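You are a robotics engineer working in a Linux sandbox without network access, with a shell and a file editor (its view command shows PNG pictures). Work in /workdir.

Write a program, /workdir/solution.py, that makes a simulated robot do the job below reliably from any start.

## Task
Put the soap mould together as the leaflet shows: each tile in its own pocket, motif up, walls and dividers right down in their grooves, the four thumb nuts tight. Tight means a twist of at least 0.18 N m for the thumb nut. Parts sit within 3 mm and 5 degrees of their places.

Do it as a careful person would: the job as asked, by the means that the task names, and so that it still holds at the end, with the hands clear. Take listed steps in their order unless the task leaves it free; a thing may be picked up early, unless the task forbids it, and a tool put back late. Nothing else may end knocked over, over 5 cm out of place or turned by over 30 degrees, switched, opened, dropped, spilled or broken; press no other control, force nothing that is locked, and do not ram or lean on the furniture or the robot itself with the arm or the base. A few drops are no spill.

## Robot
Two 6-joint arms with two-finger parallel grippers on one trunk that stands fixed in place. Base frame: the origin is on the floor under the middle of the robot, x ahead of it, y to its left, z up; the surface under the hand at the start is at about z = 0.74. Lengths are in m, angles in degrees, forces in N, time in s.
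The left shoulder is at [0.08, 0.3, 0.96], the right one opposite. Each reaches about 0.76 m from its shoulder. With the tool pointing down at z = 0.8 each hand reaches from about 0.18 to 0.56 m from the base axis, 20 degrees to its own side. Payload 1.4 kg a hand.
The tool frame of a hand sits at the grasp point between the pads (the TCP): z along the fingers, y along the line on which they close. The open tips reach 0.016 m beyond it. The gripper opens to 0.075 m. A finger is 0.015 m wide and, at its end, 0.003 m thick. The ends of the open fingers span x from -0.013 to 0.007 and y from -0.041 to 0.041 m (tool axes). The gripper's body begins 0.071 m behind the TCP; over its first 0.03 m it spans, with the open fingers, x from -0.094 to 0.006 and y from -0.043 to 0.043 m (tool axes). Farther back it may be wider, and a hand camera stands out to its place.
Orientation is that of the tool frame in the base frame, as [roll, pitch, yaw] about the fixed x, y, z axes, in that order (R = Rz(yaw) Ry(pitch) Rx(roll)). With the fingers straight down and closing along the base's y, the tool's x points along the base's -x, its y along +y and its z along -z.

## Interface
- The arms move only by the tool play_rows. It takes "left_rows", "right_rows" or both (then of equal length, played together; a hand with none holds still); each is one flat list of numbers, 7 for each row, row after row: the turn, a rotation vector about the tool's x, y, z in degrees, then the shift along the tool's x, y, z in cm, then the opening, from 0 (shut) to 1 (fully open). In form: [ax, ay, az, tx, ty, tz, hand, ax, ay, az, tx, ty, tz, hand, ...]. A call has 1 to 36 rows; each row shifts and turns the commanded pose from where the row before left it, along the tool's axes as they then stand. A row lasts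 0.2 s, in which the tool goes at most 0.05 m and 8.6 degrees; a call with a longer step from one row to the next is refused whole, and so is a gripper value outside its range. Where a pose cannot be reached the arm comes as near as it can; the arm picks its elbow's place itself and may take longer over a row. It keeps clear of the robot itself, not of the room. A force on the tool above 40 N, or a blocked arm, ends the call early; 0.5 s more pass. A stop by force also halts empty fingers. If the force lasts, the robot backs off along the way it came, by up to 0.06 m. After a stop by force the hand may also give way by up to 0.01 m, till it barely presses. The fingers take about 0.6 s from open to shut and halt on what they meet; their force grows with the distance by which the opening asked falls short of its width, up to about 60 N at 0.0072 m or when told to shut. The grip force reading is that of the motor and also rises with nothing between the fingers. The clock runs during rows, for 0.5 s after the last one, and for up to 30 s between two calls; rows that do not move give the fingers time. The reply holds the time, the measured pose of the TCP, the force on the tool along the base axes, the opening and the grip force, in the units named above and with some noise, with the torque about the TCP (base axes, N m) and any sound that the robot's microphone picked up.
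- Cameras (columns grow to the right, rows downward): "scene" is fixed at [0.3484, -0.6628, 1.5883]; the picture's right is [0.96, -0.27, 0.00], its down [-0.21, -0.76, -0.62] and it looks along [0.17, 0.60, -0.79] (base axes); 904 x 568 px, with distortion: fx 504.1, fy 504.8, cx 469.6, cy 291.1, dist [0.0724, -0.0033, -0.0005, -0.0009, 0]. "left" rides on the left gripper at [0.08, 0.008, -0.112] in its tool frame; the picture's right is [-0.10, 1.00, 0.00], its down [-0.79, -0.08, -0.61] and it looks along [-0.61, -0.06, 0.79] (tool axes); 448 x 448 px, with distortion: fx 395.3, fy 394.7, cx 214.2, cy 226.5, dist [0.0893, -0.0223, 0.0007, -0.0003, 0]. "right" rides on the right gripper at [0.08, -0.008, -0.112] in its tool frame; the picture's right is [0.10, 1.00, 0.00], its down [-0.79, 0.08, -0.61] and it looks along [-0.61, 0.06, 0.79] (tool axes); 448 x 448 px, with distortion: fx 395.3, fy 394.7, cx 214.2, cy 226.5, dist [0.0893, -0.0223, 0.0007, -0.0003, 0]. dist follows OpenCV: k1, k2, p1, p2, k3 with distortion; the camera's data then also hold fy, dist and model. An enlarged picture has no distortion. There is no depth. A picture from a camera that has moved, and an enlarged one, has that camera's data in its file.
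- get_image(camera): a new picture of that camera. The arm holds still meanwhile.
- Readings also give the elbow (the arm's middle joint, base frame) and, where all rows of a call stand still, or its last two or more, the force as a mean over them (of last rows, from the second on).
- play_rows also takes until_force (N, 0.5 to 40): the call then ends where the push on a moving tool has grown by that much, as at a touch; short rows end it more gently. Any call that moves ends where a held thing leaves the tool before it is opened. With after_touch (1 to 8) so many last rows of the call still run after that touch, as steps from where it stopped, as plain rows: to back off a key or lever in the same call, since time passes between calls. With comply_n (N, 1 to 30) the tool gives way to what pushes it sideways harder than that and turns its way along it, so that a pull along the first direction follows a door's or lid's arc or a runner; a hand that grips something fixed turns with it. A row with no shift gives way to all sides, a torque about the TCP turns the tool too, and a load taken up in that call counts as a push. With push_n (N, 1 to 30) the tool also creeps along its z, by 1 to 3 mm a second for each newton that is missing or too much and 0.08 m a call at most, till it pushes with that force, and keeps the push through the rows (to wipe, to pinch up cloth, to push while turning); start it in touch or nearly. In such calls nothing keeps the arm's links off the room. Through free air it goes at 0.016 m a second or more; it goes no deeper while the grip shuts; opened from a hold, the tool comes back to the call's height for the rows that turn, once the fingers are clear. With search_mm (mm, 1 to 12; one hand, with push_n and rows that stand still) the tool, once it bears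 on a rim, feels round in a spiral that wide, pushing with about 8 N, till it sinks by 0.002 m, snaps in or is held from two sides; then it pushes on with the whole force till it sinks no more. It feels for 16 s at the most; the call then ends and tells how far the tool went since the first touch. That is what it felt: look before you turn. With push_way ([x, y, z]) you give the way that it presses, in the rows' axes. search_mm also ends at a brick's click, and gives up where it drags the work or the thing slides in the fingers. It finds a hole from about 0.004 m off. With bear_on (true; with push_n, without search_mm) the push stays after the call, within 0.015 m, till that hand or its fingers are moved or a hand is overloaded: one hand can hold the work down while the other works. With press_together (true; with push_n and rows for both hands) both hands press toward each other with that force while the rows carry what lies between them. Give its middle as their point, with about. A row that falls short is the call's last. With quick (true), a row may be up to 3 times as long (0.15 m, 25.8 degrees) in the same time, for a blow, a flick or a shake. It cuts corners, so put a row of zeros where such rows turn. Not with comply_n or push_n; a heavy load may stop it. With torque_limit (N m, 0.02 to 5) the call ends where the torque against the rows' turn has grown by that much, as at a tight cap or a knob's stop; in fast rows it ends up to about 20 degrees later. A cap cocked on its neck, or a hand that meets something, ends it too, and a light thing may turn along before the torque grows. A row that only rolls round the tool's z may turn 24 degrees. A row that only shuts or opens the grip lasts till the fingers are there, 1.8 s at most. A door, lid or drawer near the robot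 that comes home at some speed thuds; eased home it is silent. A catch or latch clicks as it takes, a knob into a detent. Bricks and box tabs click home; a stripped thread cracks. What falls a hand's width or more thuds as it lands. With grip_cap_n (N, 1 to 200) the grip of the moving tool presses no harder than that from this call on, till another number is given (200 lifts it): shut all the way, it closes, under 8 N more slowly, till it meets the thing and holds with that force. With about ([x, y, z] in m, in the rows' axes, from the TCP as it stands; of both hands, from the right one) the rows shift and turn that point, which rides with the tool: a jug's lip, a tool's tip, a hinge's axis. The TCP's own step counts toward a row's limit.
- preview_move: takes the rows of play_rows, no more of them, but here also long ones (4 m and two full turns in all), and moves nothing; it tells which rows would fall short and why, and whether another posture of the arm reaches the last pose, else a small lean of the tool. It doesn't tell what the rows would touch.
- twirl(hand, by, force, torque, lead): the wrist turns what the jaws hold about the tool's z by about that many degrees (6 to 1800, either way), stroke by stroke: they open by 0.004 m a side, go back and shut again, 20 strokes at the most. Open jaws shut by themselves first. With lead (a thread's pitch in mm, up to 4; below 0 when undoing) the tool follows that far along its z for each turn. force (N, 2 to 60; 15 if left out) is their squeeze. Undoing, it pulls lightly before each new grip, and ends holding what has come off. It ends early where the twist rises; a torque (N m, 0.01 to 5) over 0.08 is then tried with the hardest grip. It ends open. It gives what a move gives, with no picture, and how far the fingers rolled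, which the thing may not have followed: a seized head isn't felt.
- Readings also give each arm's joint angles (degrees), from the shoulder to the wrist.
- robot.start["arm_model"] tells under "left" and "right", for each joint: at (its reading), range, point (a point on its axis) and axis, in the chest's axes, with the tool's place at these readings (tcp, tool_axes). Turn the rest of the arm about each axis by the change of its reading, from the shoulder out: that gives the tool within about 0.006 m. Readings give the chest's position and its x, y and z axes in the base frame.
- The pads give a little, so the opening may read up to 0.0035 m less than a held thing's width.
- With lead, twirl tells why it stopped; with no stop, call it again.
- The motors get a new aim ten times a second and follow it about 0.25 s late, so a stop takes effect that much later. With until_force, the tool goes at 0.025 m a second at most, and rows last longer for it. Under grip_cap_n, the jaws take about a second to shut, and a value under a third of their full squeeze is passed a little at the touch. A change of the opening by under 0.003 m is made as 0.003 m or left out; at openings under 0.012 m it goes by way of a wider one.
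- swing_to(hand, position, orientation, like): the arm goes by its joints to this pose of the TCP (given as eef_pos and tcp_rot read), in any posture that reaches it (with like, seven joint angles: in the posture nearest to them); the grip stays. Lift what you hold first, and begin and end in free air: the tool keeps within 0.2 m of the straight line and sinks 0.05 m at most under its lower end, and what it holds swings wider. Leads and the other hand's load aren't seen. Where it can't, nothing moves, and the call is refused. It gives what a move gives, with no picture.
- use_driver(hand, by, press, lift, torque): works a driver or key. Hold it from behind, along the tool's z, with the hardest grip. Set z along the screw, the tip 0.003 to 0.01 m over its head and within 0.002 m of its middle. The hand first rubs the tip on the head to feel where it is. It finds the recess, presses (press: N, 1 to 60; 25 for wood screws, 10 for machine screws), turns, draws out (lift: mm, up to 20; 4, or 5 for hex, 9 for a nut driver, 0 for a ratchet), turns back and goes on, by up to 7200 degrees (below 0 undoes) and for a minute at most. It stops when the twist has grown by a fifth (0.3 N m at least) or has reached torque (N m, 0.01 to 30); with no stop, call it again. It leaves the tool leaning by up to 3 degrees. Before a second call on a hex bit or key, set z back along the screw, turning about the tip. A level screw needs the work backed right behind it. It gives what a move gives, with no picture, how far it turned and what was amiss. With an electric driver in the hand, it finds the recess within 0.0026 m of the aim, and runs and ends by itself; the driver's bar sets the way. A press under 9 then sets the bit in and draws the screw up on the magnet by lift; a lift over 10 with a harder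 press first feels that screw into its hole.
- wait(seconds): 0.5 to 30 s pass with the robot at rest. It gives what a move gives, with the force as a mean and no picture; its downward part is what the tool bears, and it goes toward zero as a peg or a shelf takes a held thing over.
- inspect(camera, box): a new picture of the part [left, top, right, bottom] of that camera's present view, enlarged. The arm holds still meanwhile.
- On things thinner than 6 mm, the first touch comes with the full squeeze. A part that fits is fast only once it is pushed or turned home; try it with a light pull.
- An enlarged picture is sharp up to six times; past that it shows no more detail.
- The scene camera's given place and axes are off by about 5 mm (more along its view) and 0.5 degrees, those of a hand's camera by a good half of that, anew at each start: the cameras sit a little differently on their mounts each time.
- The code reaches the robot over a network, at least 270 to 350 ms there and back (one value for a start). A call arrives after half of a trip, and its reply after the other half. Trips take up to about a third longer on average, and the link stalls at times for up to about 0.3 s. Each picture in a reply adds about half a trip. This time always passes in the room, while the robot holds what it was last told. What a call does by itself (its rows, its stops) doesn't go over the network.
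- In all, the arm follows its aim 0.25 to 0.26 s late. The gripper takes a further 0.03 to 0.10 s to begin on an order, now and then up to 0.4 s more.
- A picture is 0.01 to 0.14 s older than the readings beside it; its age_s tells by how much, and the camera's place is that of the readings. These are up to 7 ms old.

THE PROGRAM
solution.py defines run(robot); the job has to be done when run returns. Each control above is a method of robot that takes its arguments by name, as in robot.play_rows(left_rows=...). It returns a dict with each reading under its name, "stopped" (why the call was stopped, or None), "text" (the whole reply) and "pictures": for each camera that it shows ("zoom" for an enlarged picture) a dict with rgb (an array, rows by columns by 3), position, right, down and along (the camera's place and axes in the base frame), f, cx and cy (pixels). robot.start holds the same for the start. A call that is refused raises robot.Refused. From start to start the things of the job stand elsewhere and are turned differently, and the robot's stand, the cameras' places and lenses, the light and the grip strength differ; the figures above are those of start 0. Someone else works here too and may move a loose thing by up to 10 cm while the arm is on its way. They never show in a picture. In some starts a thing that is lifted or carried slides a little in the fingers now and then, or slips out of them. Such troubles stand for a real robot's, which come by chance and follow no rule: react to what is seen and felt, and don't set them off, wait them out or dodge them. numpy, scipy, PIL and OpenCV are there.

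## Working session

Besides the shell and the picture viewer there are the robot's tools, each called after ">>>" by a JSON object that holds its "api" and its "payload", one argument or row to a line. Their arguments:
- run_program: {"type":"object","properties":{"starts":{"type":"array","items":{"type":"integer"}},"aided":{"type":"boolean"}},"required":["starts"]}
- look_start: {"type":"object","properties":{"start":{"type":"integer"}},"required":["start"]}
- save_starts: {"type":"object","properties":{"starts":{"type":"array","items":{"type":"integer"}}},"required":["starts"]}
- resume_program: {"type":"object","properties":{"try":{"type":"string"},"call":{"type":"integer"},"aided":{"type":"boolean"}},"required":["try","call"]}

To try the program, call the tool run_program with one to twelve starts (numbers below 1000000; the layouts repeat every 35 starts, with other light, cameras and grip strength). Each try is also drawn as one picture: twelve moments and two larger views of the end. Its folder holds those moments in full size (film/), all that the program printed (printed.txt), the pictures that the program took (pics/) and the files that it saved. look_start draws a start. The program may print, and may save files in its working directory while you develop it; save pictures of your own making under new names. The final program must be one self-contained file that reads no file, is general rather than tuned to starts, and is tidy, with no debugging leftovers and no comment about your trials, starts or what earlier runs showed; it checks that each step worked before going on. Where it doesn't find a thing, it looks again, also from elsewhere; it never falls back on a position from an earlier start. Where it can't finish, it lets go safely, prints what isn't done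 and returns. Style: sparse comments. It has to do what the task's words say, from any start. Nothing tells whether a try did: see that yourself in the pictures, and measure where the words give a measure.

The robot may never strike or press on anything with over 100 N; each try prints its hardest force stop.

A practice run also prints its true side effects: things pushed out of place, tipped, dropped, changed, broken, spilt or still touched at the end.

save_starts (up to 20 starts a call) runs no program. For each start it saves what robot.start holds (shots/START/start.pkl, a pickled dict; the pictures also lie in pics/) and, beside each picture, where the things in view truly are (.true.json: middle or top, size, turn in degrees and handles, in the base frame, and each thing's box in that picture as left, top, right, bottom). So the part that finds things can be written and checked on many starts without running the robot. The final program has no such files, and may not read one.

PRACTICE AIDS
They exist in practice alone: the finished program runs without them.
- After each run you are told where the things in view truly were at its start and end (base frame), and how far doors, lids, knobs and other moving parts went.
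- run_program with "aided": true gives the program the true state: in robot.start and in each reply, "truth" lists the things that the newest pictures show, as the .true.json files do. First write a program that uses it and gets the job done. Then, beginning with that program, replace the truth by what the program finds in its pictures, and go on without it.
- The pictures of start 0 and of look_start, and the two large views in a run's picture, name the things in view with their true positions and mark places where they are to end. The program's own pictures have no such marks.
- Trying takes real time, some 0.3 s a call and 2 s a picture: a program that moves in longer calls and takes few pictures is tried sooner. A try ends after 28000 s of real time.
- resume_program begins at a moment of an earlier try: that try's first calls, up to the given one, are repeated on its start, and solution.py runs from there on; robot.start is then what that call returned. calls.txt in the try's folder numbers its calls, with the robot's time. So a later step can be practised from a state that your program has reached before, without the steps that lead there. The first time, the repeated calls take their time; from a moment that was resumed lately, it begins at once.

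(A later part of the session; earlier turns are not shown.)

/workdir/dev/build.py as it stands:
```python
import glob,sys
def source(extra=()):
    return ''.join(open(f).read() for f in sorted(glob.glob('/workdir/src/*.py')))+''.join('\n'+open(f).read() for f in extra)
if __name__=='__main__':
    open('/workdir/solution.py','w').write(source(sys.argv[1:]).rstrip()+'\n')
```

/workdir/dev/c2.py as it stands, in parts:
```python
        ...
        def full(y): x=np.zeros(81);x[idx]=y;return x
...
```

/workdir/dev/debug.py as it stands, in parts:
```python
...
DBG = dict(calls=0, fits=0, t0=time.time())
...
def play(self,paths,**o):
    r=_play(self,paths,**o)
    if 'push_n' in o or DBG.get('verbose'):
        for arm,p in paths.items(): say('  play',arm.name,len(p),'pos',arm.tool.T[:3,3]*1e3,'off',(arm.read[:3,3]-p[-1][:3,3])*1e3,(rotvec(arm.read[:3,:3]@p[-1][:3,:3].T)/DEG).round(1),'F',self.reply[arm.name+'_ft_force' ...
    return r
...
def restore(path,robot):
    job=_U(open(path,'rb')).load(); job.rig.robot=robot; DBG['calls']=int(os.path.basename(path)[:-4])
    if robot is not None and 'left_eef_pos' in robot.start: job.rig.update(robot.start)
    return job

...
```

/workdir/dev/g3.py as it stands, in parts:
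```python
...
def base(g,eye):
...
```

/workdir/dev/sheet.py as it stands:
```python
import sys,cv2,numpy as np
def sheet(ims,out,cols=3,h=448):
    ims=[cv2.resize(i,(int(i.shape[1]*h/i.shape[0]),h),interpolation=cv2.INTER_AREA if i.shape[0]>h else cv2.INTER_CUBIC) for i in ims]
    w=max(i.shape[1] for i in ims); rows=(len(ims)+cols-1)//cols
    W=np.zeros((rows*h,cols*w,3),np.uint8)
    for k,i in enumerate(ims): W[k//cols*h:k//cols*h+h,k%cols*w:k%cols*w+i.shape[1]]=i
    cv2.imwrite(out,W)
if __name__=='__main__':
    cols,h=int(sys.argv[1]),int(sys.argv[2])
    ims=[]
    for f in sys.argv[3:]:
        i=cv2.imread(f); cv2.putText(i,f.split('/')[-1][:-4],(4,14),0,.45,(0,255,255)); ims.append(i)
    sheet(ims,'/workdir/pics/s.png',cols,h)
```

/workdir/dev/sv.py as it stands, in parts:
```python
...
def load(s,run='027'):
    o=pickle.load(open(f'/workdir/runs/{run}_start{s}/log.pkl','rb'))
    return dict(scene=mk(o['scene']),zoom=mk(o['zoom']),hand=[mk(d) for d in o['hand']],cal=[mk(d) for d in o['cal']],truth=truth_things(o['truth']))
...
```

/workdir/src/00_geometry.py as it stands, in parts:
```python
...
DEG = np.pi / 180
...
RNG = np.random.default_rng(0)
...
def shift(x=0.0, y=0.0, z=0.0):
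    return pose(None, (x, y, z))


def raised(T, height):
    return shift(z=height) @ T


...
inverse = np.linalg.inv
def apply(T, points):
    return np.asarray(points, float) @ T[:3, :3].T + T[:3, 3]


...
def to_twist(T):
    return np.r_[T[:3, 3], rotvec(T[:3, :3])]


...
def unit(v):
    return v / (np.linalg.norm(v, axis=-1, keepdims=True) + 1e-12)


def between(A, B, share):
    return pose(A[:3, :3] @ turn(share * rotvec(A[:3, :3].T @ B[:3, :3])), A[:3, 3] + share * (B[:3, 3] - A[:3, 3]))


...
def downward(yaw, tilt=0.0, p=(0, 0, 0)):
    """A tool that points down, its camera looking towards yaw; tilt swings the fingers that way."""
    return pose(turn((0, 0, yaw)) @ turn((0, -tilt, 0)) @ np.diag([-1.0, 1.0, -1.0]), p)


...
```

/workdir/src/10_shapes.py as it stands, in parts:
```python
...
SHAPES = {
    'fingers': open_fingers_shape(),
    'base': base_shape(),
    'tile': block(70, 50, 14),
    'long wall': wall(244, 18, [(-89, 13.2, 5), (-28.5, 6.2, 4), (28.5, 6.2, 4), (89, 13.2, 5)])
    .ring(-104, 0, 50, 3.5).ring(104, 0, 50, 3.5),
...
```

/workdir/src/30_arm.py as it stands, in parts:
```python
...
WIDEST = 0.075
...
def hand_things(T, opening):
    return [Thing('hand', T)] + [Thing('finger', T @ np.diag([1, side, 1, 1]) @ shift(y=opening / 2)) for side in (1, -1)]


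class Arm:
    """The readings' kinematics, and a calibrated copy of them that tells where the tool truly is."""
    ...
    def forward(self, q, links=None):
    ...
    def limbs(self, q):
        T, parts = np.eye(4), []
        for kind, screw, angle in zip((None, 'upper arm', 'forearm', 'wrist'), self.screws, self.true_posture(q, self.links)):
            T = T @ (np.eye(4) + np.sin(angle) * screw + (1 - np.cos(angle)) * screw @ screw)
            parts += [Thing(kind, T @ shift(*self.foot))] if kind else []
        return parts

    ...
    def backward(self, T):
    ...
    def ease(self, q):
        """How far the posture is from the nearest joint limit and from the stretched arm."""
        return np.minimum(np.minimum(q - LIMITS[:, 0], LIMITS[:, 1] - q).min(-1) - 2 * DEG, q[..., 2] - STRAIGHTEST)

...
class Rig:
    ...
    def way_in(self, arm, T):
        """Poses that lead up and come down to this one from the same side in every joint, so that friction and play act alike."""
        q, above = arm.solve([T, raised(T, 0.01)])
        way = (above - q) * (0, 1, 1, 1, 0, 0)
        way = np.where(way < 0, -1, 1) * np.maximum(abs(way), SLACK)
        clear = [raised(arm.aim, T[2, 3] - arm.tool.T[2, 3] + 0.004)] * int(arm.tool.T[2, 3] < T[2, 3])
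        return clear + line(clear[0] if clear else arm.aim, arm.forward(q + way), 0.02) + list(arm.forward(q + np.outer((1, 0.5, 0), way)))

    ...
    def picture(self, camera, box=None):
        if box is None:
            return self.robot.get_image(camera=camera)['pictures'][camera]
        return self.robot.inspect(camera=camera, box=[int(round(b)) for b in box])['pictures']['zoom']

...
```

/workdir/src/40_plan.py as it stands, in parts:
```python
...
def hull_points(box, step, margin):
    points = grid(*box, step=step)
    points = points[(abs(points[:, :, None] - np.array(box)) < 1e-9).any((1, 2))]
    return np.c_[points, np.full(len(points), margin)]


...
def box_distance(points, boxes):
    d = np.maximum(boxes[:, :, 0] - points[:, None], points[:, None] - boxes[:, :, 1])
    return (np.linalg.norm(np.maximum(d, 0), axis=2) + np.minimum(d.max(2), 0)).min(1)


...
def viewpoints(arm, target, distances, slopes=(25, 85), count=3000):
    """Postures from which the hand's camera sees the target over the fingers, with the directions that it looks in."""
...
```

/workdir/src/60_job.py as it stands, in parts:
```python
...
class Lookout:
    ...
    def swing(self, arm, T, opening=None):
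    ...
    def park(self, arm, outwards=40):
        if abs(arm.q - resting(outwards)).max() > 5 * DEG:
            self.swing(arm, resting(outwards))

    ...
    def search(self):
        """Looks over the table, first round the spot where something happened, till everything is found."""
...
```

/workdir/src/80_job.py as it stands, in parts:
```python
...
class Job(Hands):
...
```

```bash
cd /workdir && ls runs | tail -20; cat dev/lg.sh dev/sum.py dev/ck.py dev/ed.py; cat runs/035_start8/printed.txt | cut -c1-250 | head -40; sed -n 370,390p runs/031_start8/calls.txt | cut -c1-200
```

```text
027_start57
027_start58
027_start61
027_start66
027_start68
028_start0
028_start24
028_start7
029_start0
030_start0
031_start0
031_start14
031_start24
031_start30
031_start6
031_start8
032_start0
033_start0
034_start0
035_start8
#!/bin/bash
# lg.sh run start from to [grep -v pattern]
awk -v a=$3 -v b=$4 '{n=substr($1,2)+0} /^\[/&&n>=a&&n<=b' /workdir/runs/$1_start$2/printed.txt | grep -v "${5:-zzzz}" | sed 's/  */ /g; s/\[ /[/g; s/-0\. /0 /g; s/0\. /0 /g' | cut -c1-${W:-170}
import sys,re,glob
# one-line digests of runs: python dev/sum.py 031 [start]
for f in sorted(glob.glob(f'/workdir/runs/{sys.argv[1]}_start{sys.argv[2] if len(sys.argv)>2 else "*"}/printed.txt')):
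    out=[]; n=0; last=None; rep=0
    def add(s):
        if out and out[-1][0]==s.split('@')[0]: out[-1][1]+=1
        else: out.append([s.split('@')[0],1,s])
    for l in open(f):
        m=re.match(r'\[(\d+) (\d+)s\] (.*)',l)
        if not m:
            if l.startswith(('Traceback','Not done','The mould')) or 'Error' in l: add(l.strip()[:70])
            continue
        c,t,r=m.groups()
        if r.startswith('> place'): w=r.split(); add(''.join(x[0] for x in w[4:-1])+w[2][0].upper()+'#%d'%len(out)); out[-1][2]=out[-1][2].split('#')[0]; out[-1].append(0)
        elif r.strip().startswith('misfit') and out and len(out[-1])>3: out[-1][3]+=1
        elif r.startswith('> ') and r.split()[1] in('put_down','hand_over','slide','drag_base','tighten','search','lose'): add(r.split()[1].replace('put_down','PUT').replace('tighten','T')+(' '+re.sub(r'\(.*','',r[7:]) if 'lose' in r else '')+'@'+c)
        elif r.startswith('!!'): add('!'+r[6:60]+'@'+c)
        elif r.startswith('STOPPED'): add('q' if 'torque' in r else 'STOP '+r.split(':')[1][:28]+'@'+c)
        elif r.startswith('END'): add(r+' '+t+'s')
    print(f.split('/')[-2],' '.join(o[2]+(str(o[3]) if len(o)>3 else '')+(f'x{o[1]}' if o[1]>1 else '') for o in out)[:int(sys.argv[3]) if len(sys.argv)>3 else 1300],'\n')
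from core import *
exec(open('/workdir/dev/debug.py').read().replace('Fit.refine=refine','').replace('Rig.play=play',''))
def ck(run,start,n): return restore(f'/workdir/runs/{run}_start{start}/ck/{n}.pkl',None)
def xy(T): return '(%.3f,%.3f,%.3f,%.0f)'%(T[0,3],T[1,3],T[2,3],yaw_of(T)/DEG)
def sub(f,a,b):
    import glob
    f=glob.glob(f'/workdir/src/{f}*')[0] if '/' not in f else f
    s=open(f).read(); assert s.count(a)==1,(f,a[:60],s.count(a)); open(f,'w').write(s.replace(a,b))
[374 465s] resumed /workdir/runs/031_start8/ck/374.pkl
[374 465s] > recover
[375 468s] TEXT ["left joints allow a turn about the tool's z of: [230.0, -10.0]"]
[375 468s] > place left slot long wall (0.000,0.084,0.020,180)
[376 478s] TEXT ["left joints allow a turn about the tool's z of: [70.0, -170.0]"]
[376 478s] swing left [ 53.32  41.55  67.73  67.36  89.52 -43.76] [ 0.18  0.75 -1.03  0.04  0.18  0.16]
[377 482s] TEXT ["right joints allow a turn about the tool's z of: [110.0, -140.0]"]
[377 482s] swing right [ -5.66  -0.05 137.28  43.3   25.78  13.74] [-0.44 -0.15 -0.28  1.3   0.22 -1.34]
[382 491s] left [ 54.1  41.5  68.8  66.3  90.1 -43.2] [ 0.34 -0.03  0.89]
[382 491s] right [ -6.1  -0.2 136.9  44.7  26.   12.4] [ 0.26 -0.17  0.95]
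[382 491s] stop
[382 491s] END 6 done; MB 132 cpu 2
                                                                                                                                                                                                                                                          
370 701.4 s play_rows
371 702.4 s play_rows
372 703.5 s play_rows
373 705.2 s play_rows
374 706.6 s play_rows
375 713.8 s play_rows
376 718.8 s play_rows
377 719.2 s get_image
378 719.7 s get_image
379 721.2 s play_rows
380 721.6 s get_image
381 722.2 s get_image
382 723.6 s play_rows
383 724.0 s get_image
384 724.6 s get_image
385 726.0 s play_rows
386 726.5 s get_image
387 727.0 s get_image
388 728.5 s play_rows
389 728.9 s get_image
390 729.4 s get_image
```

```bash
cd /workdir && W=220 bash dev/lg.sh 031 8 362 400
```

```text
[364 648s] fit watch 0.69/723 base 0.61/280 [-0.5 -0.8 0 0 0 -0.1] [0.3 0.1 1.2 0.3 0 0 ]
[364 648s] misfit [-0.6 -0.3 -0.8 0.2 0.1 -0.1] xy 0.6 z -1.0..-0.6
[364 648s] > pick left long wall(0.280,0.169,0.740,83) cost 0.3 lean 0 tilt 0 at 1 open 36
[367 654s] fit sight 0.87/443 base 0.75/10 [1.3 0.1 0 0 0 -0.1]|long wall 0.92/192 [1.4 -0.4 0 0 0 -0.1]|end wall 0.73/23 [0 -0.4 0 0 0 0.7] [0.5 -0.1 0.5 0.2 -0.1 0.1]
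[374 662s] > place left slot long wall (0.000,0.084,0.020,180)
[378 687s] fit watch 0.76/662 long wall 0.87/96 [-0.4 0.1 0.1 0 -0.4 -0.1]|base 0.69/260 [-1.9 -1.5 0 0 0 -0.4] [-0.3 0.2 0.2 -0.1 0 0 ] [-0.3 0.8 -0.5 -0.1 0.1 -0.2]
[381 692s] fit watch 0.77/665 long wall 0.88/96 [0 0 0 0 0 -0.]|base 0.69/259 [0.1 0.2 0 0 0 0.1] [-0.1 -0.2 0.1 0 0 0 ] [-0.2 -0.3 -0.2 0 0 0.1]
[381 692s] misfit [-3.2 1. 84.2 -0.2 -0.4 0.6] xy 3.3 z 83.3..85.1
[384 698s] fit watch 0.77/665 long wall 0.88/96 [0 0 0 0 0 0.]|base 0.69/259 [0 -0.1 0 0 0 0 ] [0 0 0 0 0 -0.] [0 0 -0.1 0 0 0 ]
[384 698s] misfit [-3.2 0.9 84.1 -0.2 -0.4 0.6] xy 3.3 z 83.3..84.9
[387 703s] fit watch 0.76/665 long wall 0.87/96 [0 0 0 0 0 0.]|base 0.69/259 [0 0 0 0 0 0.] [0 0 0 0 0 -0.] [0 0 -0.1 0 0 0 ]
[387 703s] misfit [-3.2 0.9 84. -0.2 -0.4 0.6] xy 3.3 z 83.2..84.8
[390 709s] fit watch 0.77/665 long wall 0.88/95 [0 0 0 0 0 0.]|base 0.71/260 [0 0 0 0 0 0.] [0 0 0 0 0 -0.] [0 -0.1 -0.1 0 0 0 ]
[390 709s] misfit [-3.2 0.9 84. -0.2 -0.3 0.6] xy 3.3 z 83.3..84.8
[393 715s] fit watch 0.76/665 long wall 0.87/96 [0 0 0 0 0 0.]|base 0.68/258 [0 0 0 0 0 0.] [0 0.1 -0.1 0 0 0 ] [0.1 0 -0.1 0 0 0 ]
[393 715s] misfit [-3.2 0.9 84. -0.2 -0.4 0.6] xy 3.3 z 83.2..84.8
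[396 720s] fit watch 0.76/666 long wall 0.87/96 [0 0 0 0 0 0.]|base 0.69/260 [0 0 0 0 0 0.] [0 0 0 0 0 -0.] [0 0 -0.1 0 0 0 ]
[396 720s] misfit [-3.3 0.9 83.9 -0.2 -0.3 0.6] xy 3.4 z 83.2..84.6
[399 726s] fit watch 0.77/666 long wall 0.86/96 [0 0 0 0 0 -0.]|base 0.70/260 [0 -0.1 0 0 0 0 ] [0 -0.1 0 0 0 0 ] [-0.1 -0.1 0 0 0 0 ]
[399 726s] misfit [-3.3 0.8 83.8 -0.2 -0.3 0.6] xy 3.4 z 83.1..84.6
```

```bash
cd /workdir && cat > dev/o.py <<'E'
DBG['quiet']=('watch',)
_m=Job.misfit
def m(self,part,where):
    rig=self.rig; arm=rig.left
    print(rig.reply['text'])
    tool_at = lambda height: raised(self.base.world @ where @ inverse(part.T), height)
    def rows(arm,path):
        poses=[arm.aim]+path
        steps = np.array([to_twist(inverse(a) @ b) for a, b in zip(poses, poses[1:])])
        return np.round(np.c_[steps[:, 3:] / DEG, steps[:, :3] * 100, np.full(len(steps), arm.asked / WIDEST)],5).ravel().tolist()
    path=rig.way_in(arm,tool_at(0.071+0.005))
    print([ (p[:3,3]*1e3).round(1).tolist() for p in path], arm.read[:3,3]*1e3)
    r=rig.robot.preview_move(left_rows=rows(arm,path)); print({k:v for k,v in r.items() if k!='text'}.keys()); print(r['text'])
    for d in ((0,0,-.02),(0,0,.02),(0,.02,0),(0,-.02,0),(.02,0,0),(-.02,0,0)):
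        r=rig.robot.preview_move(left_rows=rows(arm,[shift(*d)@arm.aim])); print(d,r['text'][:400])
    r=rig.play({arm:path}); print(rig.reply['text'])
    raise Stop
Job.misfit=m
E
python dev/build.py dev/debug.py dev/main.py dev/o.py
```

```text
(no output)
```

>>> {"api": "resume_program", "payload": {
  "try": "031_start8",
  "call": 374
}}

```text
start 8: the program ran to its end; ended at 727 s after 16 calls; force stops 0; side effects: sm side1 is still touched; picture: runs/036_start8/film.png
truly, at the start (base frame, m): mould base middle [0.46, -0.046, 0.786], turned 86.0 degrees; pink motif tile middle [0.362, -0.429, 0.747], turned 37.0 degrees; yellow motif tile middle [0.249, -0.471, 0.747], turned -48.0 degrees; teal motif tile middle [0.505, -0.305, 0.747], turned -113.0 degrees; purple motif tile middle [0.283, -0.293, 0.747], turned 81.0 degrees; orange motif tile middle [0.268, -0.58, 0.747], turned -95.0 degrees; blue motif tile middle [0.265, -0.371, 0.747], turned -103.0 degrees; long wall middle [0.217, 0.178, 0.765], turned -93.0 degrees; end wall middle [0.445, 0.224, 0.765], turned 88.0 degrees; cross divider middle [0.538, 0.235, 0.771], turned -81.0 degrees; clamp bar middle [0.474, -0.552, 0.745], turned 76.0 degrees; long wall middle [0.277, 0.18, 0.765], turned 83.0 degrees; end wall middle [0.382, 0.256, 0.765], turned -74.0 degrees; cross divider middle [0.578, 0.241, 0.771], turned -81.0 degrees; clamp bar middle [0.604, -0.425, 0.745], turned -87.0 degrees; long divider middle [0.499, 0.229, 0.771], turned -81.0 degrees
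truly, at the end (base frame, m): mould base middle [0.424, -0.018, 0.786], turned 86.0 degrees; pink motif tile middle [0.383, -0.072, 0.762], turned 87.0 degrees; yellow motif tile middle [0.386, -0.016, 0.762], turned -94.0 degrees; teal motif tile middle [0.389, 0.042, 0.762], turned -94.0 degrees; purple motif tile middle [0.459, -0.077, 0.762], turned -94.0 degrees; orange motif tile middle [0.463, -0.02, 0.762], turned -94.0 degrees; blue motif tile middle [0.467, 0.038, 0.762], turned 86.0 degrees; long wall middle [0.217, 0.178, 0.765], turned -93.0 degrees; cross divider middle [0.538, 0.235, 0.771], turned -81.0 degrees; clamp bar middle [0.474, -0.552, 0.745], turned 76.0 degrees; long wall middle [0.34, -0.015, 0.861], turned -94.0 degrees; end wall middle [0.382, 0.256, 0.765], turned -74.0 degrees; cross divider middle [0.578, 0.241, 0.771], turned -81.0 degrees; clamp bar middle [0.604, -0.425, 0.745], turned -87.0 degrees; long divider middle [0.499, 0.229, 0.771], turned -81.0 degrees; thumb nut middle [0.336, 0.188, 0.747], turned 160.0 degrees
, -0.4]
right_moment: [0.01, 0.01, -0.02]
right_opening: 0.075
right_finger_force: 0.1
right_joint angles: [-6.2, -0.1, 0.0, 136.7, 45.0, 26.0, 12.1]
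right_elbow: [0.08, -0.302, 1.224]
left joints allow a turn about the tool's z of: [70.0, -170.0]
chest position: [0.0, -0.0, 0.9601]
chest axes: [[1.0, 0.0, 0.0], [0.0, 1.0, 0.0], [0.0, 0.0, 1.0]]
[390 36s] stop
[390 36s] END 6 done; MB 132 cpu 1
                                                                                                                                                                                                                                                                                                                                                                                                                                                                                                                                                                                                                                                                                                                                                                                                                                                                                                                                                                                                                                                                                                                                                                                                                                                                                                                                                                                                                                                                                                                                                                                                                                                                                                                                                                                                                                                                                                                                                                                                                                                                                                                                                                                    .
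```

```bash
cd /workdir && cut -c1-600 runs/036_start8/printed.txt | grep -v "^right_\|^chest" | head -90
```

```text
[374 2s] resumed /workdir/runs/031_start8/ck/374.pkl
[374 2s] > recover
[375 5s] TEXT ["left joints allow a turn about the tool's z of: [230.0, -10.0]"]
[375 5s] > place left slot long wall (0.000,0.084,0.020,180)
[376 14s] TEXT ["left joints allow a turn about the tool's z of: [70.0, -170.0]"]
[377 19s] TEXT ["right joints allow a turn about the tool's z of: [110.0, -140.0]"]
t: 721.0
left_eef_pos: [0.3355, -0.0288, 0.8872]
left_tcp_rot: [177.7, 2.3, 82.8]
left_ft_force: [0.2, -0.4, -0.2]
left_moment: [0.0, -0.02, 0.02]
left_opening: 0.0177
left_finger_force: 50.1
left_joint angles: [54.1, 41.7, 0.0, 68.6, 66.5, 90.1, -43.0]
left_elbow: [0.1749, 0.1421, 1.157]
left joints allow a turn about the tool's z of: [70.0, -170.0]
[[337.3, -31.1, 896.4], [337.3, -31.1, 896.4], [338.0, -30.8, 889.9], [338.6, -30.4, 883.5]] [335.5 -28.8 887.2]
dict_keys(['stopped', 'every row is in reach', 'pictures'])
every row is in reach
(0, 0, -0.02) every row is in reach
(0, 0, 0.02) every row is in reach
(0, 0.02, 0) every row is in reach
(0, -0.02, 0) every row is in reach
(0.02, 0, 0) every row is in reach
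(-0.02, 0, 0) every row is in reach
t: 726.6
left_eef_pos: [0.3389, -0.0308, 0.8839]
left_tcp_rot: [177.5, 3.3, 82.7]
left_ft_force: [0.2, -1.5, -0.8]
left_moment: [0.02, -0.03, 0.03]
left_opening: 0.0177
left_finger_force: 50.4
left_joint angles: [53.7, 41.8, 0.0, 69.0, 65.1, 89.6, -43.5]
left_elbow: [0.176, 0.142, 1.157]
left joints allow a turn about the tool's z of: [70.0, -170.0]
[390 36s] stop
[390 36s] END 6 done; MB 132 cpu 1
                                                                                                                                                                                                                                                                                                                                                                                                                                                                                                                                                                                                                        
```

```bash
cd /workdir && cat > dev/o.py <<'E'
def run(robot):
    job=restore('/workdir/runs/031_start8/ck/374.pkl',robot); rig=job.rig; arm=rig.left
    def tell(r): print([l for l in r['text'].split('\n') if not l.startswith(('chest','right_ft','right_mom','right_op','right_fin','left_op','left_fin'))])
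    tell(robot.start)
    def rows(arm,path):
        poses=[arm.aim]+path
        steps = np.array([to_twist(inverse(a) @ b) for a, b in zip(poses, poses[1:])])
        return np.round(np.c_[steps[:, 3:] / DEG, steps[:, :3] * 100, np.full(len(steps), arm.asked / WIDEST)],5).ravel().tolist()
    for d in ((0,0,-.02),(0,0,.02),(0,.02,0),(0,-.02,0),(.02,0,0),(-.02,0,0)):
        r=rig.robot.preview_move(left_rows=rows(arm,[shift(*d)@arm.aim])); print(d,r['text'][:400])
    for d in ((0,0,-.004),(0,0,.02),(0,0.02,0)):
        rig.play({arm:[shift(*d)@arm.aim]}); tell(rig.reply)
    p=rig.picture('scene'); cv2.imwrite('scene.png',p['rgb'][...,::-1])
    print(' '*2100+'.')
E
python dev/build.py dev/debug.py dev/main.py dev/o.py
```

```text
(no output)
```

>>> {"api": "resume_program", "payload": {
  "try": "031_start8",
  "call": 382
}}

```text
start 8: the program ran to its end; ended at 730 s after 10 calls; force stops 0; side effects: sm side1 is still touched; picture: runs/037_start8/film.png
truly, at the start (base frame, m): mould base middle [0.46, -0.046, 0.786], turned 86.0 degrees; pink motif tile middle [0.362, -0.429, 0.747], turned 37.0 degrees; yellow motif tile middle [0.249, -0.471, 0.747], turned -48.0 degrees; teal motif tile middle [0.505, -0.305, 0.747], turned -113.0 degrees; purple motif tile middle [0.283, -0.293, 0.747], turned 81.0 degrees; orange motif tile middle [0.268, -0.58, 0.747], turned -95.0 degrees; blue motif tile middle [0.265, -0.371, 0.747], turned -103.0 degrees; long wall middle [0.217, 0.178, 0.765], turned -93.0 degrees; end wall middle [0.445, 0.224, 0.765], turned 88.0 degrees; cross divider middle [0.538, 0.235, 0.771], turned -81.0 degrees; clamp bar middle [0.474, -0.552, 0.745], turned 76.0 degrees; long wall middle [0.277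, 0.18, 0.765], turned 83.0 degrees; end wall middle [0.382, 0.256, 0.765], turned -74.0 degrees; cross divider middle [0.578, 0.241, 0.771], turned -81.0 degrees; clamp bar middle [0.604, -0.425, 0.745], turned -87.0 degrees; long divider middle [0.499, 0.229, 0.771], turned -81.0 degrees
truly, at the end (base frame, m): mould base middle [0.424, -0.018, 0.786], turned 86.0 degrees; pink motif tile middle [0.383, -0.072, 0.762], turned 87.0 degrees; yellow motif tile middle [0.386, -0.016, 0.762], turned -94.0 degrees; purple motif tile middle [0.459, -0.077, 0.762], turned -94.0 degrees; orange motif tile middle [0.463, -0.02, 0.762], turned -94.0 degrees; blue motif tile middle [0.467, 0.038, 0.762], turned 86.0 degrees; long wall middle [0.217, 0.178, 0.765], turned -93.0 degrees; end wall middle [0.445, 0.224, 0.765], turned 88.0 degrees; cross divider middle [0.538, 0.235, 0.771], turned -81.0 degrees; clamp bar middle [0.474, -0.552, 0.745], turned 76.0 degrees; long wall middle [0.341, 0.011, 0.867], turned -93.0 degrees; end wall middle [0.382, 0.256, 0.765], turned -74.0 degrees; cross divider middle [0.578, 0.241, 0.771], turned -81.0 degrees; clamp bar middle [0.604, -0.425, 0.745], turned -87.0 degrees; long divider middle [0.499, 0.229, 0.771], turned -81.0 degrees; thumb nut middle [0.336, 0.188, 0.747], turned 160.0 degrees
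'left_moment: [0.0, -0.03, 0.03]', 'left_joint angles: [51.6, 37.9, 0.0, 74.0, 65.1, 89.4, -45.3]', 'left_elbow: [0.173, 0.1571, 1.1679]', 'right_eef_pos: [0.3282, -0.2804, 0.969]', 'right_tcp_rot: [-152.5, -2.0, -134.4]', 'right_joint angles: [23.6, -2.5, 0.0, 114.4, 58.8, 116.0, -24.7]', 'right_elbow: [0.0681, -0.2971, 1.224]', "left joints allow a turn about the tool's z of: [70.0, -170.0]"]
                                                                                                                                                                                                                                                                                                                                                                                                                                                                                                                                                                                                                                                                                                                                                                                                                                                                                                                                                                                                                                                                                                                                                                                                                                                                                                                                                                                                                                                                                                                                                                                                                                                                                                                                                                                                                                                                                                                                                                                                                                                                                  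                                                                                                  .
```

```bash
cd /workdir && cut -c1-900 runs/037_start8/printed.txt | head -30
```

```text
['t: 723.6', 'left_eef_pos: [0.3414, -0.0257, 0.8918]', 'left_tcp_rot: [178.1, 2.7, 83.1]', 'left_ft_force: [-0.7, 1.1, -0.8]', 'left_moment: [0.01, -0.02, 0.01]', 'left_joint angles: [53.0, 41.9, 0.0, 67.0, 67.9, 89.5, -43.8]', 'left_elbow: [0.1781, 0.143, 1.157]', 'left hand out of reach, approached as far as the arm can: row 1 (row 1: the arm would meet the other arm; short by 0.007 m and 2.0 degrees)', 'right_eef_pos: [0.3283, -0.2802, 0.9691]', 'right_tcp_rot: [-152.5, -2.0, -134.3]', 'right_joint angles: [23.6, -2.5, 0.0, 114.3, 58.9, 116.0, -24.6]', 'right_elbow: [0.0681, -0.2971, 1.224]', "left joints allow a turn about the tool's z of: [70.0, 0.0]"]
(0, 0, -0.02) every row is in reach
(0, 0, 0.02) left hand would fall short: row 1 (row 1: the arm would meet the other arm; short by 0.021 m and 0.0 degrees; no clear posture reaches the last pose from here; it does with the tool turned by [-2.0, -15.0, 1.0] degrees about the base axes)
(0, 0.02, 0) every row is in reach
(0, -0.02, 0) left hand would fall short: row 1 (row 1: the arm would meet the other arm; short by 0.02 m and 0.0 degrees; no clear posture reaches the last pose from here; it does with the tool turned by [-2.0, -15.0, 1.0] degrees about the base axes)
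(0.02, 0, 0) left hand would fall short: row 1 (row 1: the arm would meet the other arm; short by 0.018 m and 0.0 degrees; no clear posture reaches the last pose from here; it does with the tool turned by [-2.0, -15.0, 1.0] degrees about the base axes)
(-0.02, 0, 0) every row is in reach
['t: 726.9', 'left_eef_pos: [0.3415, -0.026, 0.8884]', 'left_tcp_rot: [178.0, 2.8, 83.1]', 'left_ft_force: [-0.1, -0.6, -0.7]', 'left_moment: [0.02, -0.01, 0.05]', 'left_joint angles: [53.1, 42.0, 0.0, 67.7, 67.0, 89.5, -43.8]', 'left_elbow: [0.1779, 0.143, 1.1558]', 'right_eef_pos: [0.3282, -0.2803, 0.9691]', 'right_tcp_rot: [-152.5, -2.0, -134.4]', 'right_joint angles: [23.6, -2.5, 0.0, 114.4, 58.9, 116.0, -24.6]', 'right_elbow: [0.0681, -0.2971, 1.224]', "left joints allow a turn about the tool's z of: [70.0, -170.0]"]
['t: 728.0', 'left_eef_pos: [0.3411, -0.0261, 0.8903]', 'left_tcp_rot: [178.1, 2.7, 83.0]', 'left_ft_force: [-1.7, 3.4, -2.7]', 'left_moment: [-0.04, -0.01, 0.06]', 'left_joint angles: [53.1, 41.9, 0.0, 67.3, 67.4, 89.5, -43.8]', 'left_elbow: [0.1779, 0.143, 1.1558]', 'left hand out of reach, approached as far as the arm can: row 1 (row 1: the arm would meet the other arm; short by 0.016 m and 0.0 degrees)', 'right_eef_pos: [0.3282, -0.2803, 0.969]', 'right_tcp_rot: [-152.5, -2.0, -134.4]', 'right_joint angles: [23.6, -2.5, 0.0, 114.4, 58.8, 116.0, -24.6]', 'right_elbow: [0.0681, -0.2971, 1.224]', "left joints allow a turn about the tool's z of: [70.0, 0.0]"]
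['t: 729.1', 'left_eef_pos: [0.3405, -0.0056, 0.8905]', 'left_tcp_rot: [178.3, 2.5, 83.1]', 'left_ft_force: [1.5, -3.4, -1.2]', 'left_moment: [0.0, -0.03, 0.03]', 'left_joint angles: [51.6, 37.9, 0.0, 74.0, 65.1, 89.4, -45.3]', 'left_elbow: [0.173, 0.1571, 1.1679]', 'right_eef_pos: [0.3282, -0.2804, 0.969]', 'right_tcp_rot: [-152.5, -2.0, -134.4]', 'right_joint angles: [23.6, -2.5, 0.0, 114.4, 58.8, 116.0, -24.7]', 'right_elbow: [0.0681, -0.2971, 1.224]', "left joints allow a turn about the tool's z of: [70.0, -170.0]"]
                                                                                                                                                                                                                                                                                                                                                                                                                                                                                                                                                                                                                                                                                                                                                                                                                                                                                                                                    
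```

```bash
cd /workdir && grep -l search_mm dev/*.py; cat > dev/o.py <<'E'
def run(robot):
    job=Job(robot); rig=job.rig; L,R=rig.arms; data=[]
    def rows(arm,path):
        poses=[arm.aim]+path
        steps = np.array([to_twist(inverse(a) @ b) for a, b in zip(poses, poses[1:])])
        return np.round(np.c_[steps[:, 3:] / DEG, steps[:, :3] * 100, np.full(len(steps), arm.asked / WIDEST)],5).ravel().tolist()
    job.park(L); job.park(R)
    for k in range(14):
        qs,_=viewpoints(R,np.array([0.43,0,0.9]),(0.2,0.4),(20,70))
        T=R.forward(qs); ok=(T[:,2,3]>0.9)&(T[:,1,3]<0.0)&(T[:,0,3]<0.6)
        job.swing(R,qs[ok][0]); print(k,R.q/DEG,[l for l in rig.reply['text'].split('\n') if 'short' in l])
        n=0
        while n<40:
            A=downward(RNG.uniform(-2.2,1.2),RNG.uniform(-0.3,0.7),(RNG.uniform(0.28,0.5),0.2,RNG.uniform(0.88,0.98)))
            B=shift(RNG.uniform(-0.05,0.05),-0.36)@A
            path=[between(A,B,s) for s in np.linspace(0,1,34)]
            good=L.ease(L.backward(np.array(path)))>3*DEG
            m=np.r_[good,False].argmin()
            if m<15: continue
            n+=1; path=path[:m]
            r=robot.preview_move(left_rows=rows(L,path)); data.append((R.q,path,r['text']))
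    pickle.dump(data,open('data.pkl','wb'))
    print(' '*2100+'.')
E
python dev/build.py dev/debug.py dev/main.py dev/o.py
```

```text
(no output)
```

>>> {"api": "run_program", "payload": {
  "starts": [8]
}}

```text
start 8: the program ran to its end; ended at 255 s after 576 calls; force stops 0; side effects: none; picture: runs/038_start8/film.png
truly, at the start (base frame, m): mould base middle [0.46, -0.046, 0.786], turned 86.0 degrees; pink motif tile middle [0.362, -0.429, 0.747], turned 37.0 degrees; yellow motif tile middle [0.249, -0.471, 0.747], turned -48.0 degrees; teal motif tile middle [0.505, -0.305, 0.747], turned -113.0 degrees; purple motif tile middle [0.283, -0.293, 0.747], turned 81.0 degrees; orange motif tile middle [0.268, -0.58, 0.747], turned -95.0 degrees; blue motif tile middle [0.265, -0.371, 0.747], turned -103.0 degrees; long wall middle [0.217, 0.178, 0.765], turned -93.0 degrees; end wall middle [0.445, 0.224, 0.765], turned 88.0 degrees; cross divider middle [0.538, 0.235, 0.771], turned -81.0 degrees; clamp bar middle [0.474, -0.552, 0.745], turned 76.0 degrees; long wall middle [0.277, 0.18, 0.765], turned 83.0 degrees; end wall middle [0.382, 0.256, 0.765], turned -74.0 degrees; cross divider middle [0.578, 0.241, 0.771], turned -81.0 degrees; clamp bar middle [0.604, -0.425, 0.745], turned -87.0 degrees; long divider middle [0.499, 0.229, 0.771], turned -81.0 degrees
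truly, at the end (base frame, m): mould base middle [0.46, -0.046, 0.786], turned 86.0 degrees; pink motif tile middle [0.362, -0.429, 0.747], turned 37.0 degrees; yellow motif tile middle [0.249, -0.471, 0.747], turned -48.0 degrees; teal motif tile middle [0.505, -0.305, 0.747], turned -113.0 degrees; purple motif tile middle [0.283, -0.293, 0.747], turned 81.0 degrees; orange motif tile middle [0.268, -0.58, 0.747], turned -95.0 degrees; blue motif tile middle [0.265, -0.371, 0.747], turned -103.0 degrees; long wall middle [0.217, 0.178, 0.765], turned -93.0 degrees; end wall middle [0.445, 0.224, 0.765], turned 88.0 degrees; cross divider middle [0.538, 0.235, 0.771], turned -81.0 degrees; clamp bar middle [0.474, -0.552, 0.745], turned 76.0 degrees; long wall middle [0.277, 0.18, 0.765], turned 83.0 degrees; end wall middle [0.382, 0.256, 0.765], turned -74.0 degrees; cross divider middle [0.578, 0.241, 0.771], turned -81.0 degrees; clamp bar middle [0.604, -0.425, 0.745], turned -87.0 degrees; long divider middle [0.499, 0.229, 0.771], turned -81.0 degrees
.2  82.5  98.7] []
5 [37.1  5.8 85.  65.3 85.5 49.6] []
6 [ 17.6  -9.3 112.4  42.9  64.7 -80. ] []
7 [ 47.9  -9.3 116.   33.6 104.3 -95.5] []
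8 [ 37.4  -1.7 103.   46.   86.3  97. ] []
9 [25.4 24.6 77.1 61.1 68.6 45.2] []
10 [ 20.7  -9.5 116.5  37.6  66.3 -52.6] []
11 [ 65.2  23.3  74.4  75.  130.    4.8] []
12 [ 78.9  -5.8 110.9  61.  142.4 -17.4] []
13 [ 20.8   6.3 107.5  34.5  56.1 -57.8] []
                                                                                                                                                                                                                                                                                                                                                                                                                                                                                                                                                                                                                                                                                                                                                                                                                                                                                                                                                                                                                                                                                                                                                                                                                                                                                                                                                                                                                                                                                                                                                                                                                                                                                                                                                                                                                                                                                                                                                                                                                                                                                                                                                                                    .
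```

```bash
cd /workdir && cut -c1-300 runs/038_start8/printed.txt | head -30; python - <<'E'
import pickle,collections,re
d=pickle.load(open('runs/038_start8/data.pkl','rb'))
c=collections.Counter(re.sub(r'[-\d.]+','#',t)[:200] for _,_,t in d)
for k,v in c.most_common(12): print(v,k)
print([t for _,_,t in d if 'short' in t][:2])
E
```

```text
0 [  10.2  -24.6  163.2  -23.9   51.7 -107.3] []
1 [36.2 35.6 57.6 71.5 83.7 -8.4] []
2 [ 47.8  12.3  90.3  52.  104.2 -33.3] []
3 [ 36.3  -1.9 120.7  16.2  84.  -22.4] []
4 [ 33.2   6.  102.6  41.2  82.5  98.7] []
5 [37.1  5.8 85.  65.3 85.5 49.6] []
6 [ 17.6  -9.3 112.4  42.9  64.7 -80. ] []
7 [ 47.9  -9.3 116.   33.6 104.3 -95.5] []
8 [ 37.4  -1.7 103.   46.   86.3  97. ] []
9 [25.4 24.6 77.1 61.1 68.6 45.2] []
10 [ 20.7  -9.5 116.5  37.6  66.3 -52.6] []
11 [ 65.2  23.3  74.4  75.  130.    4.8] []
12 [ 78.9  -5.8 110.9  61.  142.4 -17.4] []
13 [ 20.8   6.3 107.5  34.5  56.1 -57.8] []
                                                                                                                                                                                                                                                                                                            
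166 every row is in reach
24 left hand would fall short: row #, #, #, # (row #: the arm would meet the other arm; short by # m and # degrees; no clear posture reaches the last pose from here; it does with the tool turned by [#, #
22 left hand would fall short: row #, # (row #: the arm would meet the other arm; short by # m and # degrees; no clear posture reaches the last pose from here; it does with the tool turned by [#, #, #] d
22 left hand would fall short: row #, #, #, #, #, # (row #: the arm would meet the other arm; short by # m and # degrees; no clear posture reaches the last pose from here; it does with the tool turned by
21 left hand would fall short: row #, #, #, #, # (row #: the arm would meet the other arm; short by # m and # degrees; no clear posture reaches the last pose from here; it does with the tool turned by [#
20 left hand would fall short: row #, #, # (row #: the arm would meet the other arm; short by # m and # degrees; no clear posture reaches the last pose from here; it does with the tool turned by [#, #, #
20 left hand would fall short: row #, #, #, #, #, #, #, #, #, #, # (row #: the arm would meet the other arm; short by # m and # degrees; no clear posture reaches the last pose from here)
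18 left hand would fall short: row #, #, #, #, #, #, #, #, #, #, #, #, #, #, #, #, #, # (row #: the arm would meet the other arm; short by # m and # degrees; no clear posture reaches the last pose from h
17 left hand would fall short: row #, #, #, #, #, #, #, #, #, #, #, #, # (row #: the arm would meet the other arm; short by # m and # degrees; no clear posture reaches the last pose from here)
16 left hand would fall short: row #, #, #, #, #, #, # (row #: the arm would meet the other arm; short by # m and # degrees; no clear posture reaches the last pose from here; it does with the tool turned
14 left hand would fall short: row #, #, #, #, #, #, #, #, # (row #: the arm would meet the other arm; short by # m and # degrees; no clear posture reaches the last pose from here; it does with the tool 
14 left hand would fall short: row #, #, #, #, #, #, #, #, #, #, #, #, #, # (row #: the arm would meet the other arm; short by # m and # degrees; no clear posture reaches the last pose from here)
['left hand would fall short: row 32, 33, 34 (row 32: the arm would meet the other arm; short by 0.01 m and 0.0 degrees; no clear posture reaches the last pose from here; it does with the tool turned by [-13.0, 2.0, -8.0] degrees about the base axes)', 'left hand would fall short: row 33, 34 (row 33: the arm would meet the other arm; short by 0.007 m and 0.0 degrees; no clear posture reaches the last pose from here; it does with the tool turned by [-14.0, -5.0, 0.0] degrees about the base axes)']
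```

```bash
cd /workdir && cat dev/core.py | head -30; cat > dev/q1.py <<'E'
from core import *
import pickle,re
from scipy.optimize import least_squares
d=pickle.load(open('/workdir/runs/038_start8/data.pkl','rb'))
L,R=Arm('left'),Arm('right')
def joints(arm,q):
    T=np.eye(4); P=[]
    for i,(screw,a) in enumerate(zip(arm.screws,q)):
        T=T@(np.eye(4)+np.sin(a)*screw+(1-np.cos(a))*screw@screw); P.append(apply(T,arm.pivots[i]))
    return np.array(P),T@arm.home
def spheres(arm,q,x):
    P,T=joints(arm,q)
    pts=[P[2],0.5*(P[2]+P[3]),0.25*P[2]+0.75*P[3],P[3],0.5*(P[3]+P[4]),P[4]]+list(apply(T,[(-0.044,0,-0.12),(-0.044,0,-0.07),(-0.02,0,-0.03),(0,0,0),(0.08,0,-0.115)]))
    return np.array(pts)
B=[];F=[]
for qr,path,t in d:
    m=re.search(r'\(row (\d+): the arm would meet the other arm; short by ([\d.]+)',t)
    if m and int(m[1])>1:
        i=int(m[1])-1; T=path[i].copy(); u=unit(path[i][:3,3]-path[i-1][:3,3]); T[:3,3]-=u*min(float(m[2]),0.011)
        B.append((spheres(R,qr,0),spheres(L,L.backward(T),0),qr,L.backward(T)))
    elif 'every' in t: F.append((spheres(R,qr,0),spheres(L,L.backward(path[-1]),0)))
print(len(B),len(F))
DB=np.array([np.linalg.norm(a[:,None]-b,axis=2) for a,b,*_ in B]); DF=np.array([np.linalg.norm(a[:,None]-b,axis=2) for a,b in F])
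def res(r):
    S=r[:,None]+r
    return np.r_[(DB-S).min((1,2)),np.minimum((DF-S).min((1,2)),0),0.02*(r-0.05)]
s=least_squares(res,np.full(DB.shape[1],0.06),loss='soft_l1',f_scale=0.005); r=s.x
e=(DB-r[:,None]-r).min((1,2)); print(r*1e3,np.percentile(e,[0,1,5,25,50,75,95,99,100])*1e3)
import collections
print(collections.Counter(tuple(sorted(np.unravel_index((D-r[:,None]-r).argmin(),D.shape))) for D in DB).most_common(12))
for i in np.argsort(-e)[:6]: print(e[i]*1e3,np.unravel_index((DB[i]-r[:,None]-r).argmin(),DB[i].shape),B[i][2]/DEG,B[i][3]/DEG)
E
cd dev && python q1.py
```

```text
import sys,pickle,time,glob,json; sys.path.insert(0,'/workdir/dev')
for _f in sorted(glob.glob('/workdir/src/*.py')): exec(compile(open(_f).read(),_f,'exec'))
from sheet import sheet
np.set_printoptions(precision=3,suppress=True,linewidth=170)
def overlay(view,edges,k=1):
    im=view.rgb[...,::-1].copy(); im[view.free==0]=im[view.free==0]//2+np.uint8([40,0,0])
    im=cv2.resize(im,None,fx=k,fy=k,interpolation=cv2.INTER_CUBIC)
    for e in edges:
        if e.view is not view or not len(e.owner): continue
        if not hasattr(e,'clear'): e.locate({}).measure(1.5)
        for u,c,o in zip(e.uv,e.clear,e.offset):
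            x,y=np.round((u+.5)*k-.5).astype(int)
            im[max(y,0):max(y+2,0),max(x,0):max(x+2,0)]=(255,0,255) if c>.2 and abs(o)<1 else (255,255,0)
    return im
def truth_things(truth,rack=True):
    out=[]
    for t in truth:
        n=t['name']; kind={'mould base':'base','clamp bar':'bar','thumb nut':'nut'}.get(n,'tile' if 'tile' in n else n)
        out.append(Thing(kind,flat(*t['centre'][:2],t['foot_top_z'][0],(t['yaw']+90*(kind=='tile'))*DEG),n.split()[0] if kind=='tile' else kind))
    D=[t for t in out if 'divider' in t.kind]
    if rack and len(D)==3:
        T=D[0].T.copy(); T[:3,3]=np.mean([d.T[:3,3] for d in D],0)-(0,0,.006); out.append(Thing('rack',T))
    return out
def tw(T): return to_twist(T)*[1e3,1e3,1e3,57.3,57.3,57.3]
392 166
[112.1    45.232  58.032  18.491  73.794  72.535  28.174  38.858   1.446  15.781  -8.054] [-67.676 -41.789 -19.435  -6.82    0.481  13.018  42.941  57.788  62.122]
[((np.int64(5), np.int64(7)), 111), ((np.int64(4), np.int64(5)), 57), ((np.int64(5), np.int64(9)), 52), ((np.int64(5), np.int64(5)), 46), ((np.int64(7), np.int64(9)), 28), ((np.int64(4), np.int64(7)), 25), ((np.int64(0), np.int64(5)), 17), ((np.int64(4), np.int64(10)), 12), ((np.int64(7), np.int64(7)), 11), ((np.int64(5), np.int64(10)), 11), ((np.int64(2), np.int64(5)), 8), ((np.int64(0), np.int64(4)), 6)]
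62.121569764644875 (np.int64(7), np.int64(5)) [ 20.8   6.3 107.5  34.5  56.1 -57.8] [ 49.359  19.278 103.002  46.553  78.348 -45.654]
62.11013813590167 (np.int64(7), np.int64(4)) [ 20.8   6.3 107.5  34.5  56.1 -57.8] [ 53.394  25.052  98.301  67.854 125.568 108.811]
61.8768621248781 (np.int64(7), np.int64(4)) [ 20.8   6.3 107.5  34.5  56.1 -57.8] [ 51.818  24.426  94.364  70.868 100.358 -46.575]
61.814429301303164 (np.int64(9), np.int64(5)) [37.1  5.8 85.  65.3 85.5 49.6] [ 53.004   0.56  112.938  48.049 121.426  57.38 ]
57.389445805556456 (np.int64(9), np.int64(5)) [37.1  5.8 85.  65.3 85.5 49.6] [ 45.281   4.142 111.816  50.685 126.493  68.237]
54.45873378260778 (np.int64(7), np.int64(5)) [ 20.8   6.3 107.5  34.5  56.1 -57.8] [ 49.483  19.368 104.259  37.958  92.395   7.153]
```

```bash
cd /workdir/dev && cat > q2.py <<'E'
from core import *
import pickle,re,collections
d=pickle.load(open('/workdir/runs/038_start8/data.pkl','rb'))
L,R=Arm('left'),Arm('right')
for a in (L,R): a.true_posture=lambda q,l:q
def body(a,q): return a.limbs(q)+hand_things(a.forward(q),0.075)
PTS={k:[hull_points(b,0.015,0)[:,:3] for b in SHAPES[k].boxes] for k in('upper arm','forearm','wrist','hand','finger')}
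def dist(A,B):
    best=(9,)
    for a in A:
        for i,p in enumerate(PTS[a.kind]):
            for b in B:
                x=apply(inverse(b.world)@a.world,p)
                for j,bx in enumerate(b.shape.boxes):
                    best=min(best,(box_distance(x,bx[None]).min(),a.kind+str(i),b.kind+str(j)))
    return best
out=[]
for qr,path,t in d:
    m=re.search(r'\(row (\d+): the arm would meet the other arm; short by ([\d.]+)',t)
    if m and int(m[1])>1:
        i=int(m[1])-1; T=path[i].copy(); u=unit(path[i][:3,3]-path[i-1][:3,3]); T[:3,3]-=u*min(float(m[2]),0.011)
        out.append(dist(body(L,L.backward(T)),body(R,qr))+(qr,L.backward(T),float(m[2])))
e=np.array([o[0] for o in out]); print(np.percentile(e,[0,1,5,25,50,75,95,99,100])*1e3)
g=collections.defaultdict(list)
for o in out: g[tuple(sorted(o[1:3]))].append(o[0])
for k,v in sorted(g.items(),key=lambda kv:-len(kv[1]))[:16]: print(k,len(v),np.percentile(v,[0,25,50,75,100])*1e3)
for o in sorted(out,key=lambda o:-o[0])[:10]: print('%.0f'%(o[0]*1e3),o[1:3],o[3]/DEG,o[4]/DEG,o[5])
E
python q2.py
```

```text
[-39.762 -32.475 -26.918 -18.951 -11.954  -7.649  -4.961   2.322   7.487]
('hand1', 'wrist1') 59 [-21.726 -17.364 -14.256  -9.913  -5.951]
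('finger5', 'wrist1') 54 [-8.994 -7.632 -6.999 -5.563 -1.958]
('forearm1', 'wrist1') 41 [-27.462 -25.303 -21.124 -15.304  -8.644]
('hand1', 'wrist0') 35 [-21.562 -17.277 -14.655  -9.881  -5.033]
('wrist0', 'wrist1') 28 [-38.307 -28.118 -23.623 -17.428  -8.826]
('finger5', 'wrist0') 26 [-8.954 -8.713 -8.014 -7.018 -4.427]
('finger5', 'forearm1') 22 [-8.882 -8.438 -7.894 -6.279 -5.214]
('wrist1', 'wrist1') 20 [-27.685 -23.807 -20.611 -16.215 -14.087]
('hand1', 'hand1') 16 [-22.495 -22.131 -20.714 -15.863  -8.017]
('hand0', 'hand1') 16 [-27.437 -21.923 -14.427 -10.557  -7.732]
('forearm0', 'wrist1') 10 [-39.762  -8.496  -1.323   6.143   7.487]
('finger5', 'hand0') 9 [-29.663  -8.444  -7.601  -7.427  -6.306]
('hand0', 'wrist1') 9 [-32.469 -27.492 -25.166 -23.797 -11.719]
('hand2', 'wrist1') 9 [-17.737 -16.693 -15.976 -14.56   -4.916]
('hand1', 'hand2') 7 [-21.301 -19.702 -16.389 -14.885 -10.391]
('finger4', 'wrist1') 7 [-6.069 -5.777 -5.066 -3.863 -2.309]
7 ('forearm0', 'wrist1') [ 65.2  23.3  74.4  75.  130.    4.8] [ 20.731  40.203  71.645  67.375 104.667  86.934] 0.009
7 ('forearm0', 'wrist1') [ 65.2  23.3  74.4  75.  130.    4.8] [ 20.91   43.224  58.664  71.524  53.982 -78.888] 0.004
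6 ('forearm0', 'wrist1') [ 65.2  23.3  74.4  75.  130.    4.8] [21.126 36.223 79.806 72.055 77.256 57.223] 0.009
6 ('forearm0', 'wrist1') [ 65.2  23.3  74.4  75.  130.    4.8] [ 21.208  37.883  74.168  55.861 109.696  57.567] 0.008
2 ('wrist1', 'finger0') [ 37.4  -1.7 103.   46.   86.3  97. ] [ 37.983  20.066 103.702  57.155  94.866 -79.233] 0.004
0 ('forearm0', 'wrist1') [ 65.2  23.3  74.4  75.  130.    4.8] [22.582 37.014 65.092 75.048 94.491 57.593] 0.004
-1 ('wrist1', 'finger3') [ 37.4  -1.7 103.   46.   86.3  97. ] [ 39.111  21.198  95.522  68.215  92.282 -24.753] 0.006
-2 ('wrist1', 'finger5') [36.2 35.6 57.6 71.5 83.7 -8.4] [ 29.154  24.307  90.275  65.582  94.451 -87.893] 0.011
-2 ('wrist0', 'finger1') [ 47.9  -9.3 116.   33.6 104.3 -95.5] [ 40.608  53.915  45.323  75.114  63.162 -77.646] 0.009
-2 ('wrist1', 'finger4') [ 37.4  -1.7 103.   46.   86.3  97. ] [ 40.321  16.347  99.804  51.708  66.083 -62.049] 0.01
```

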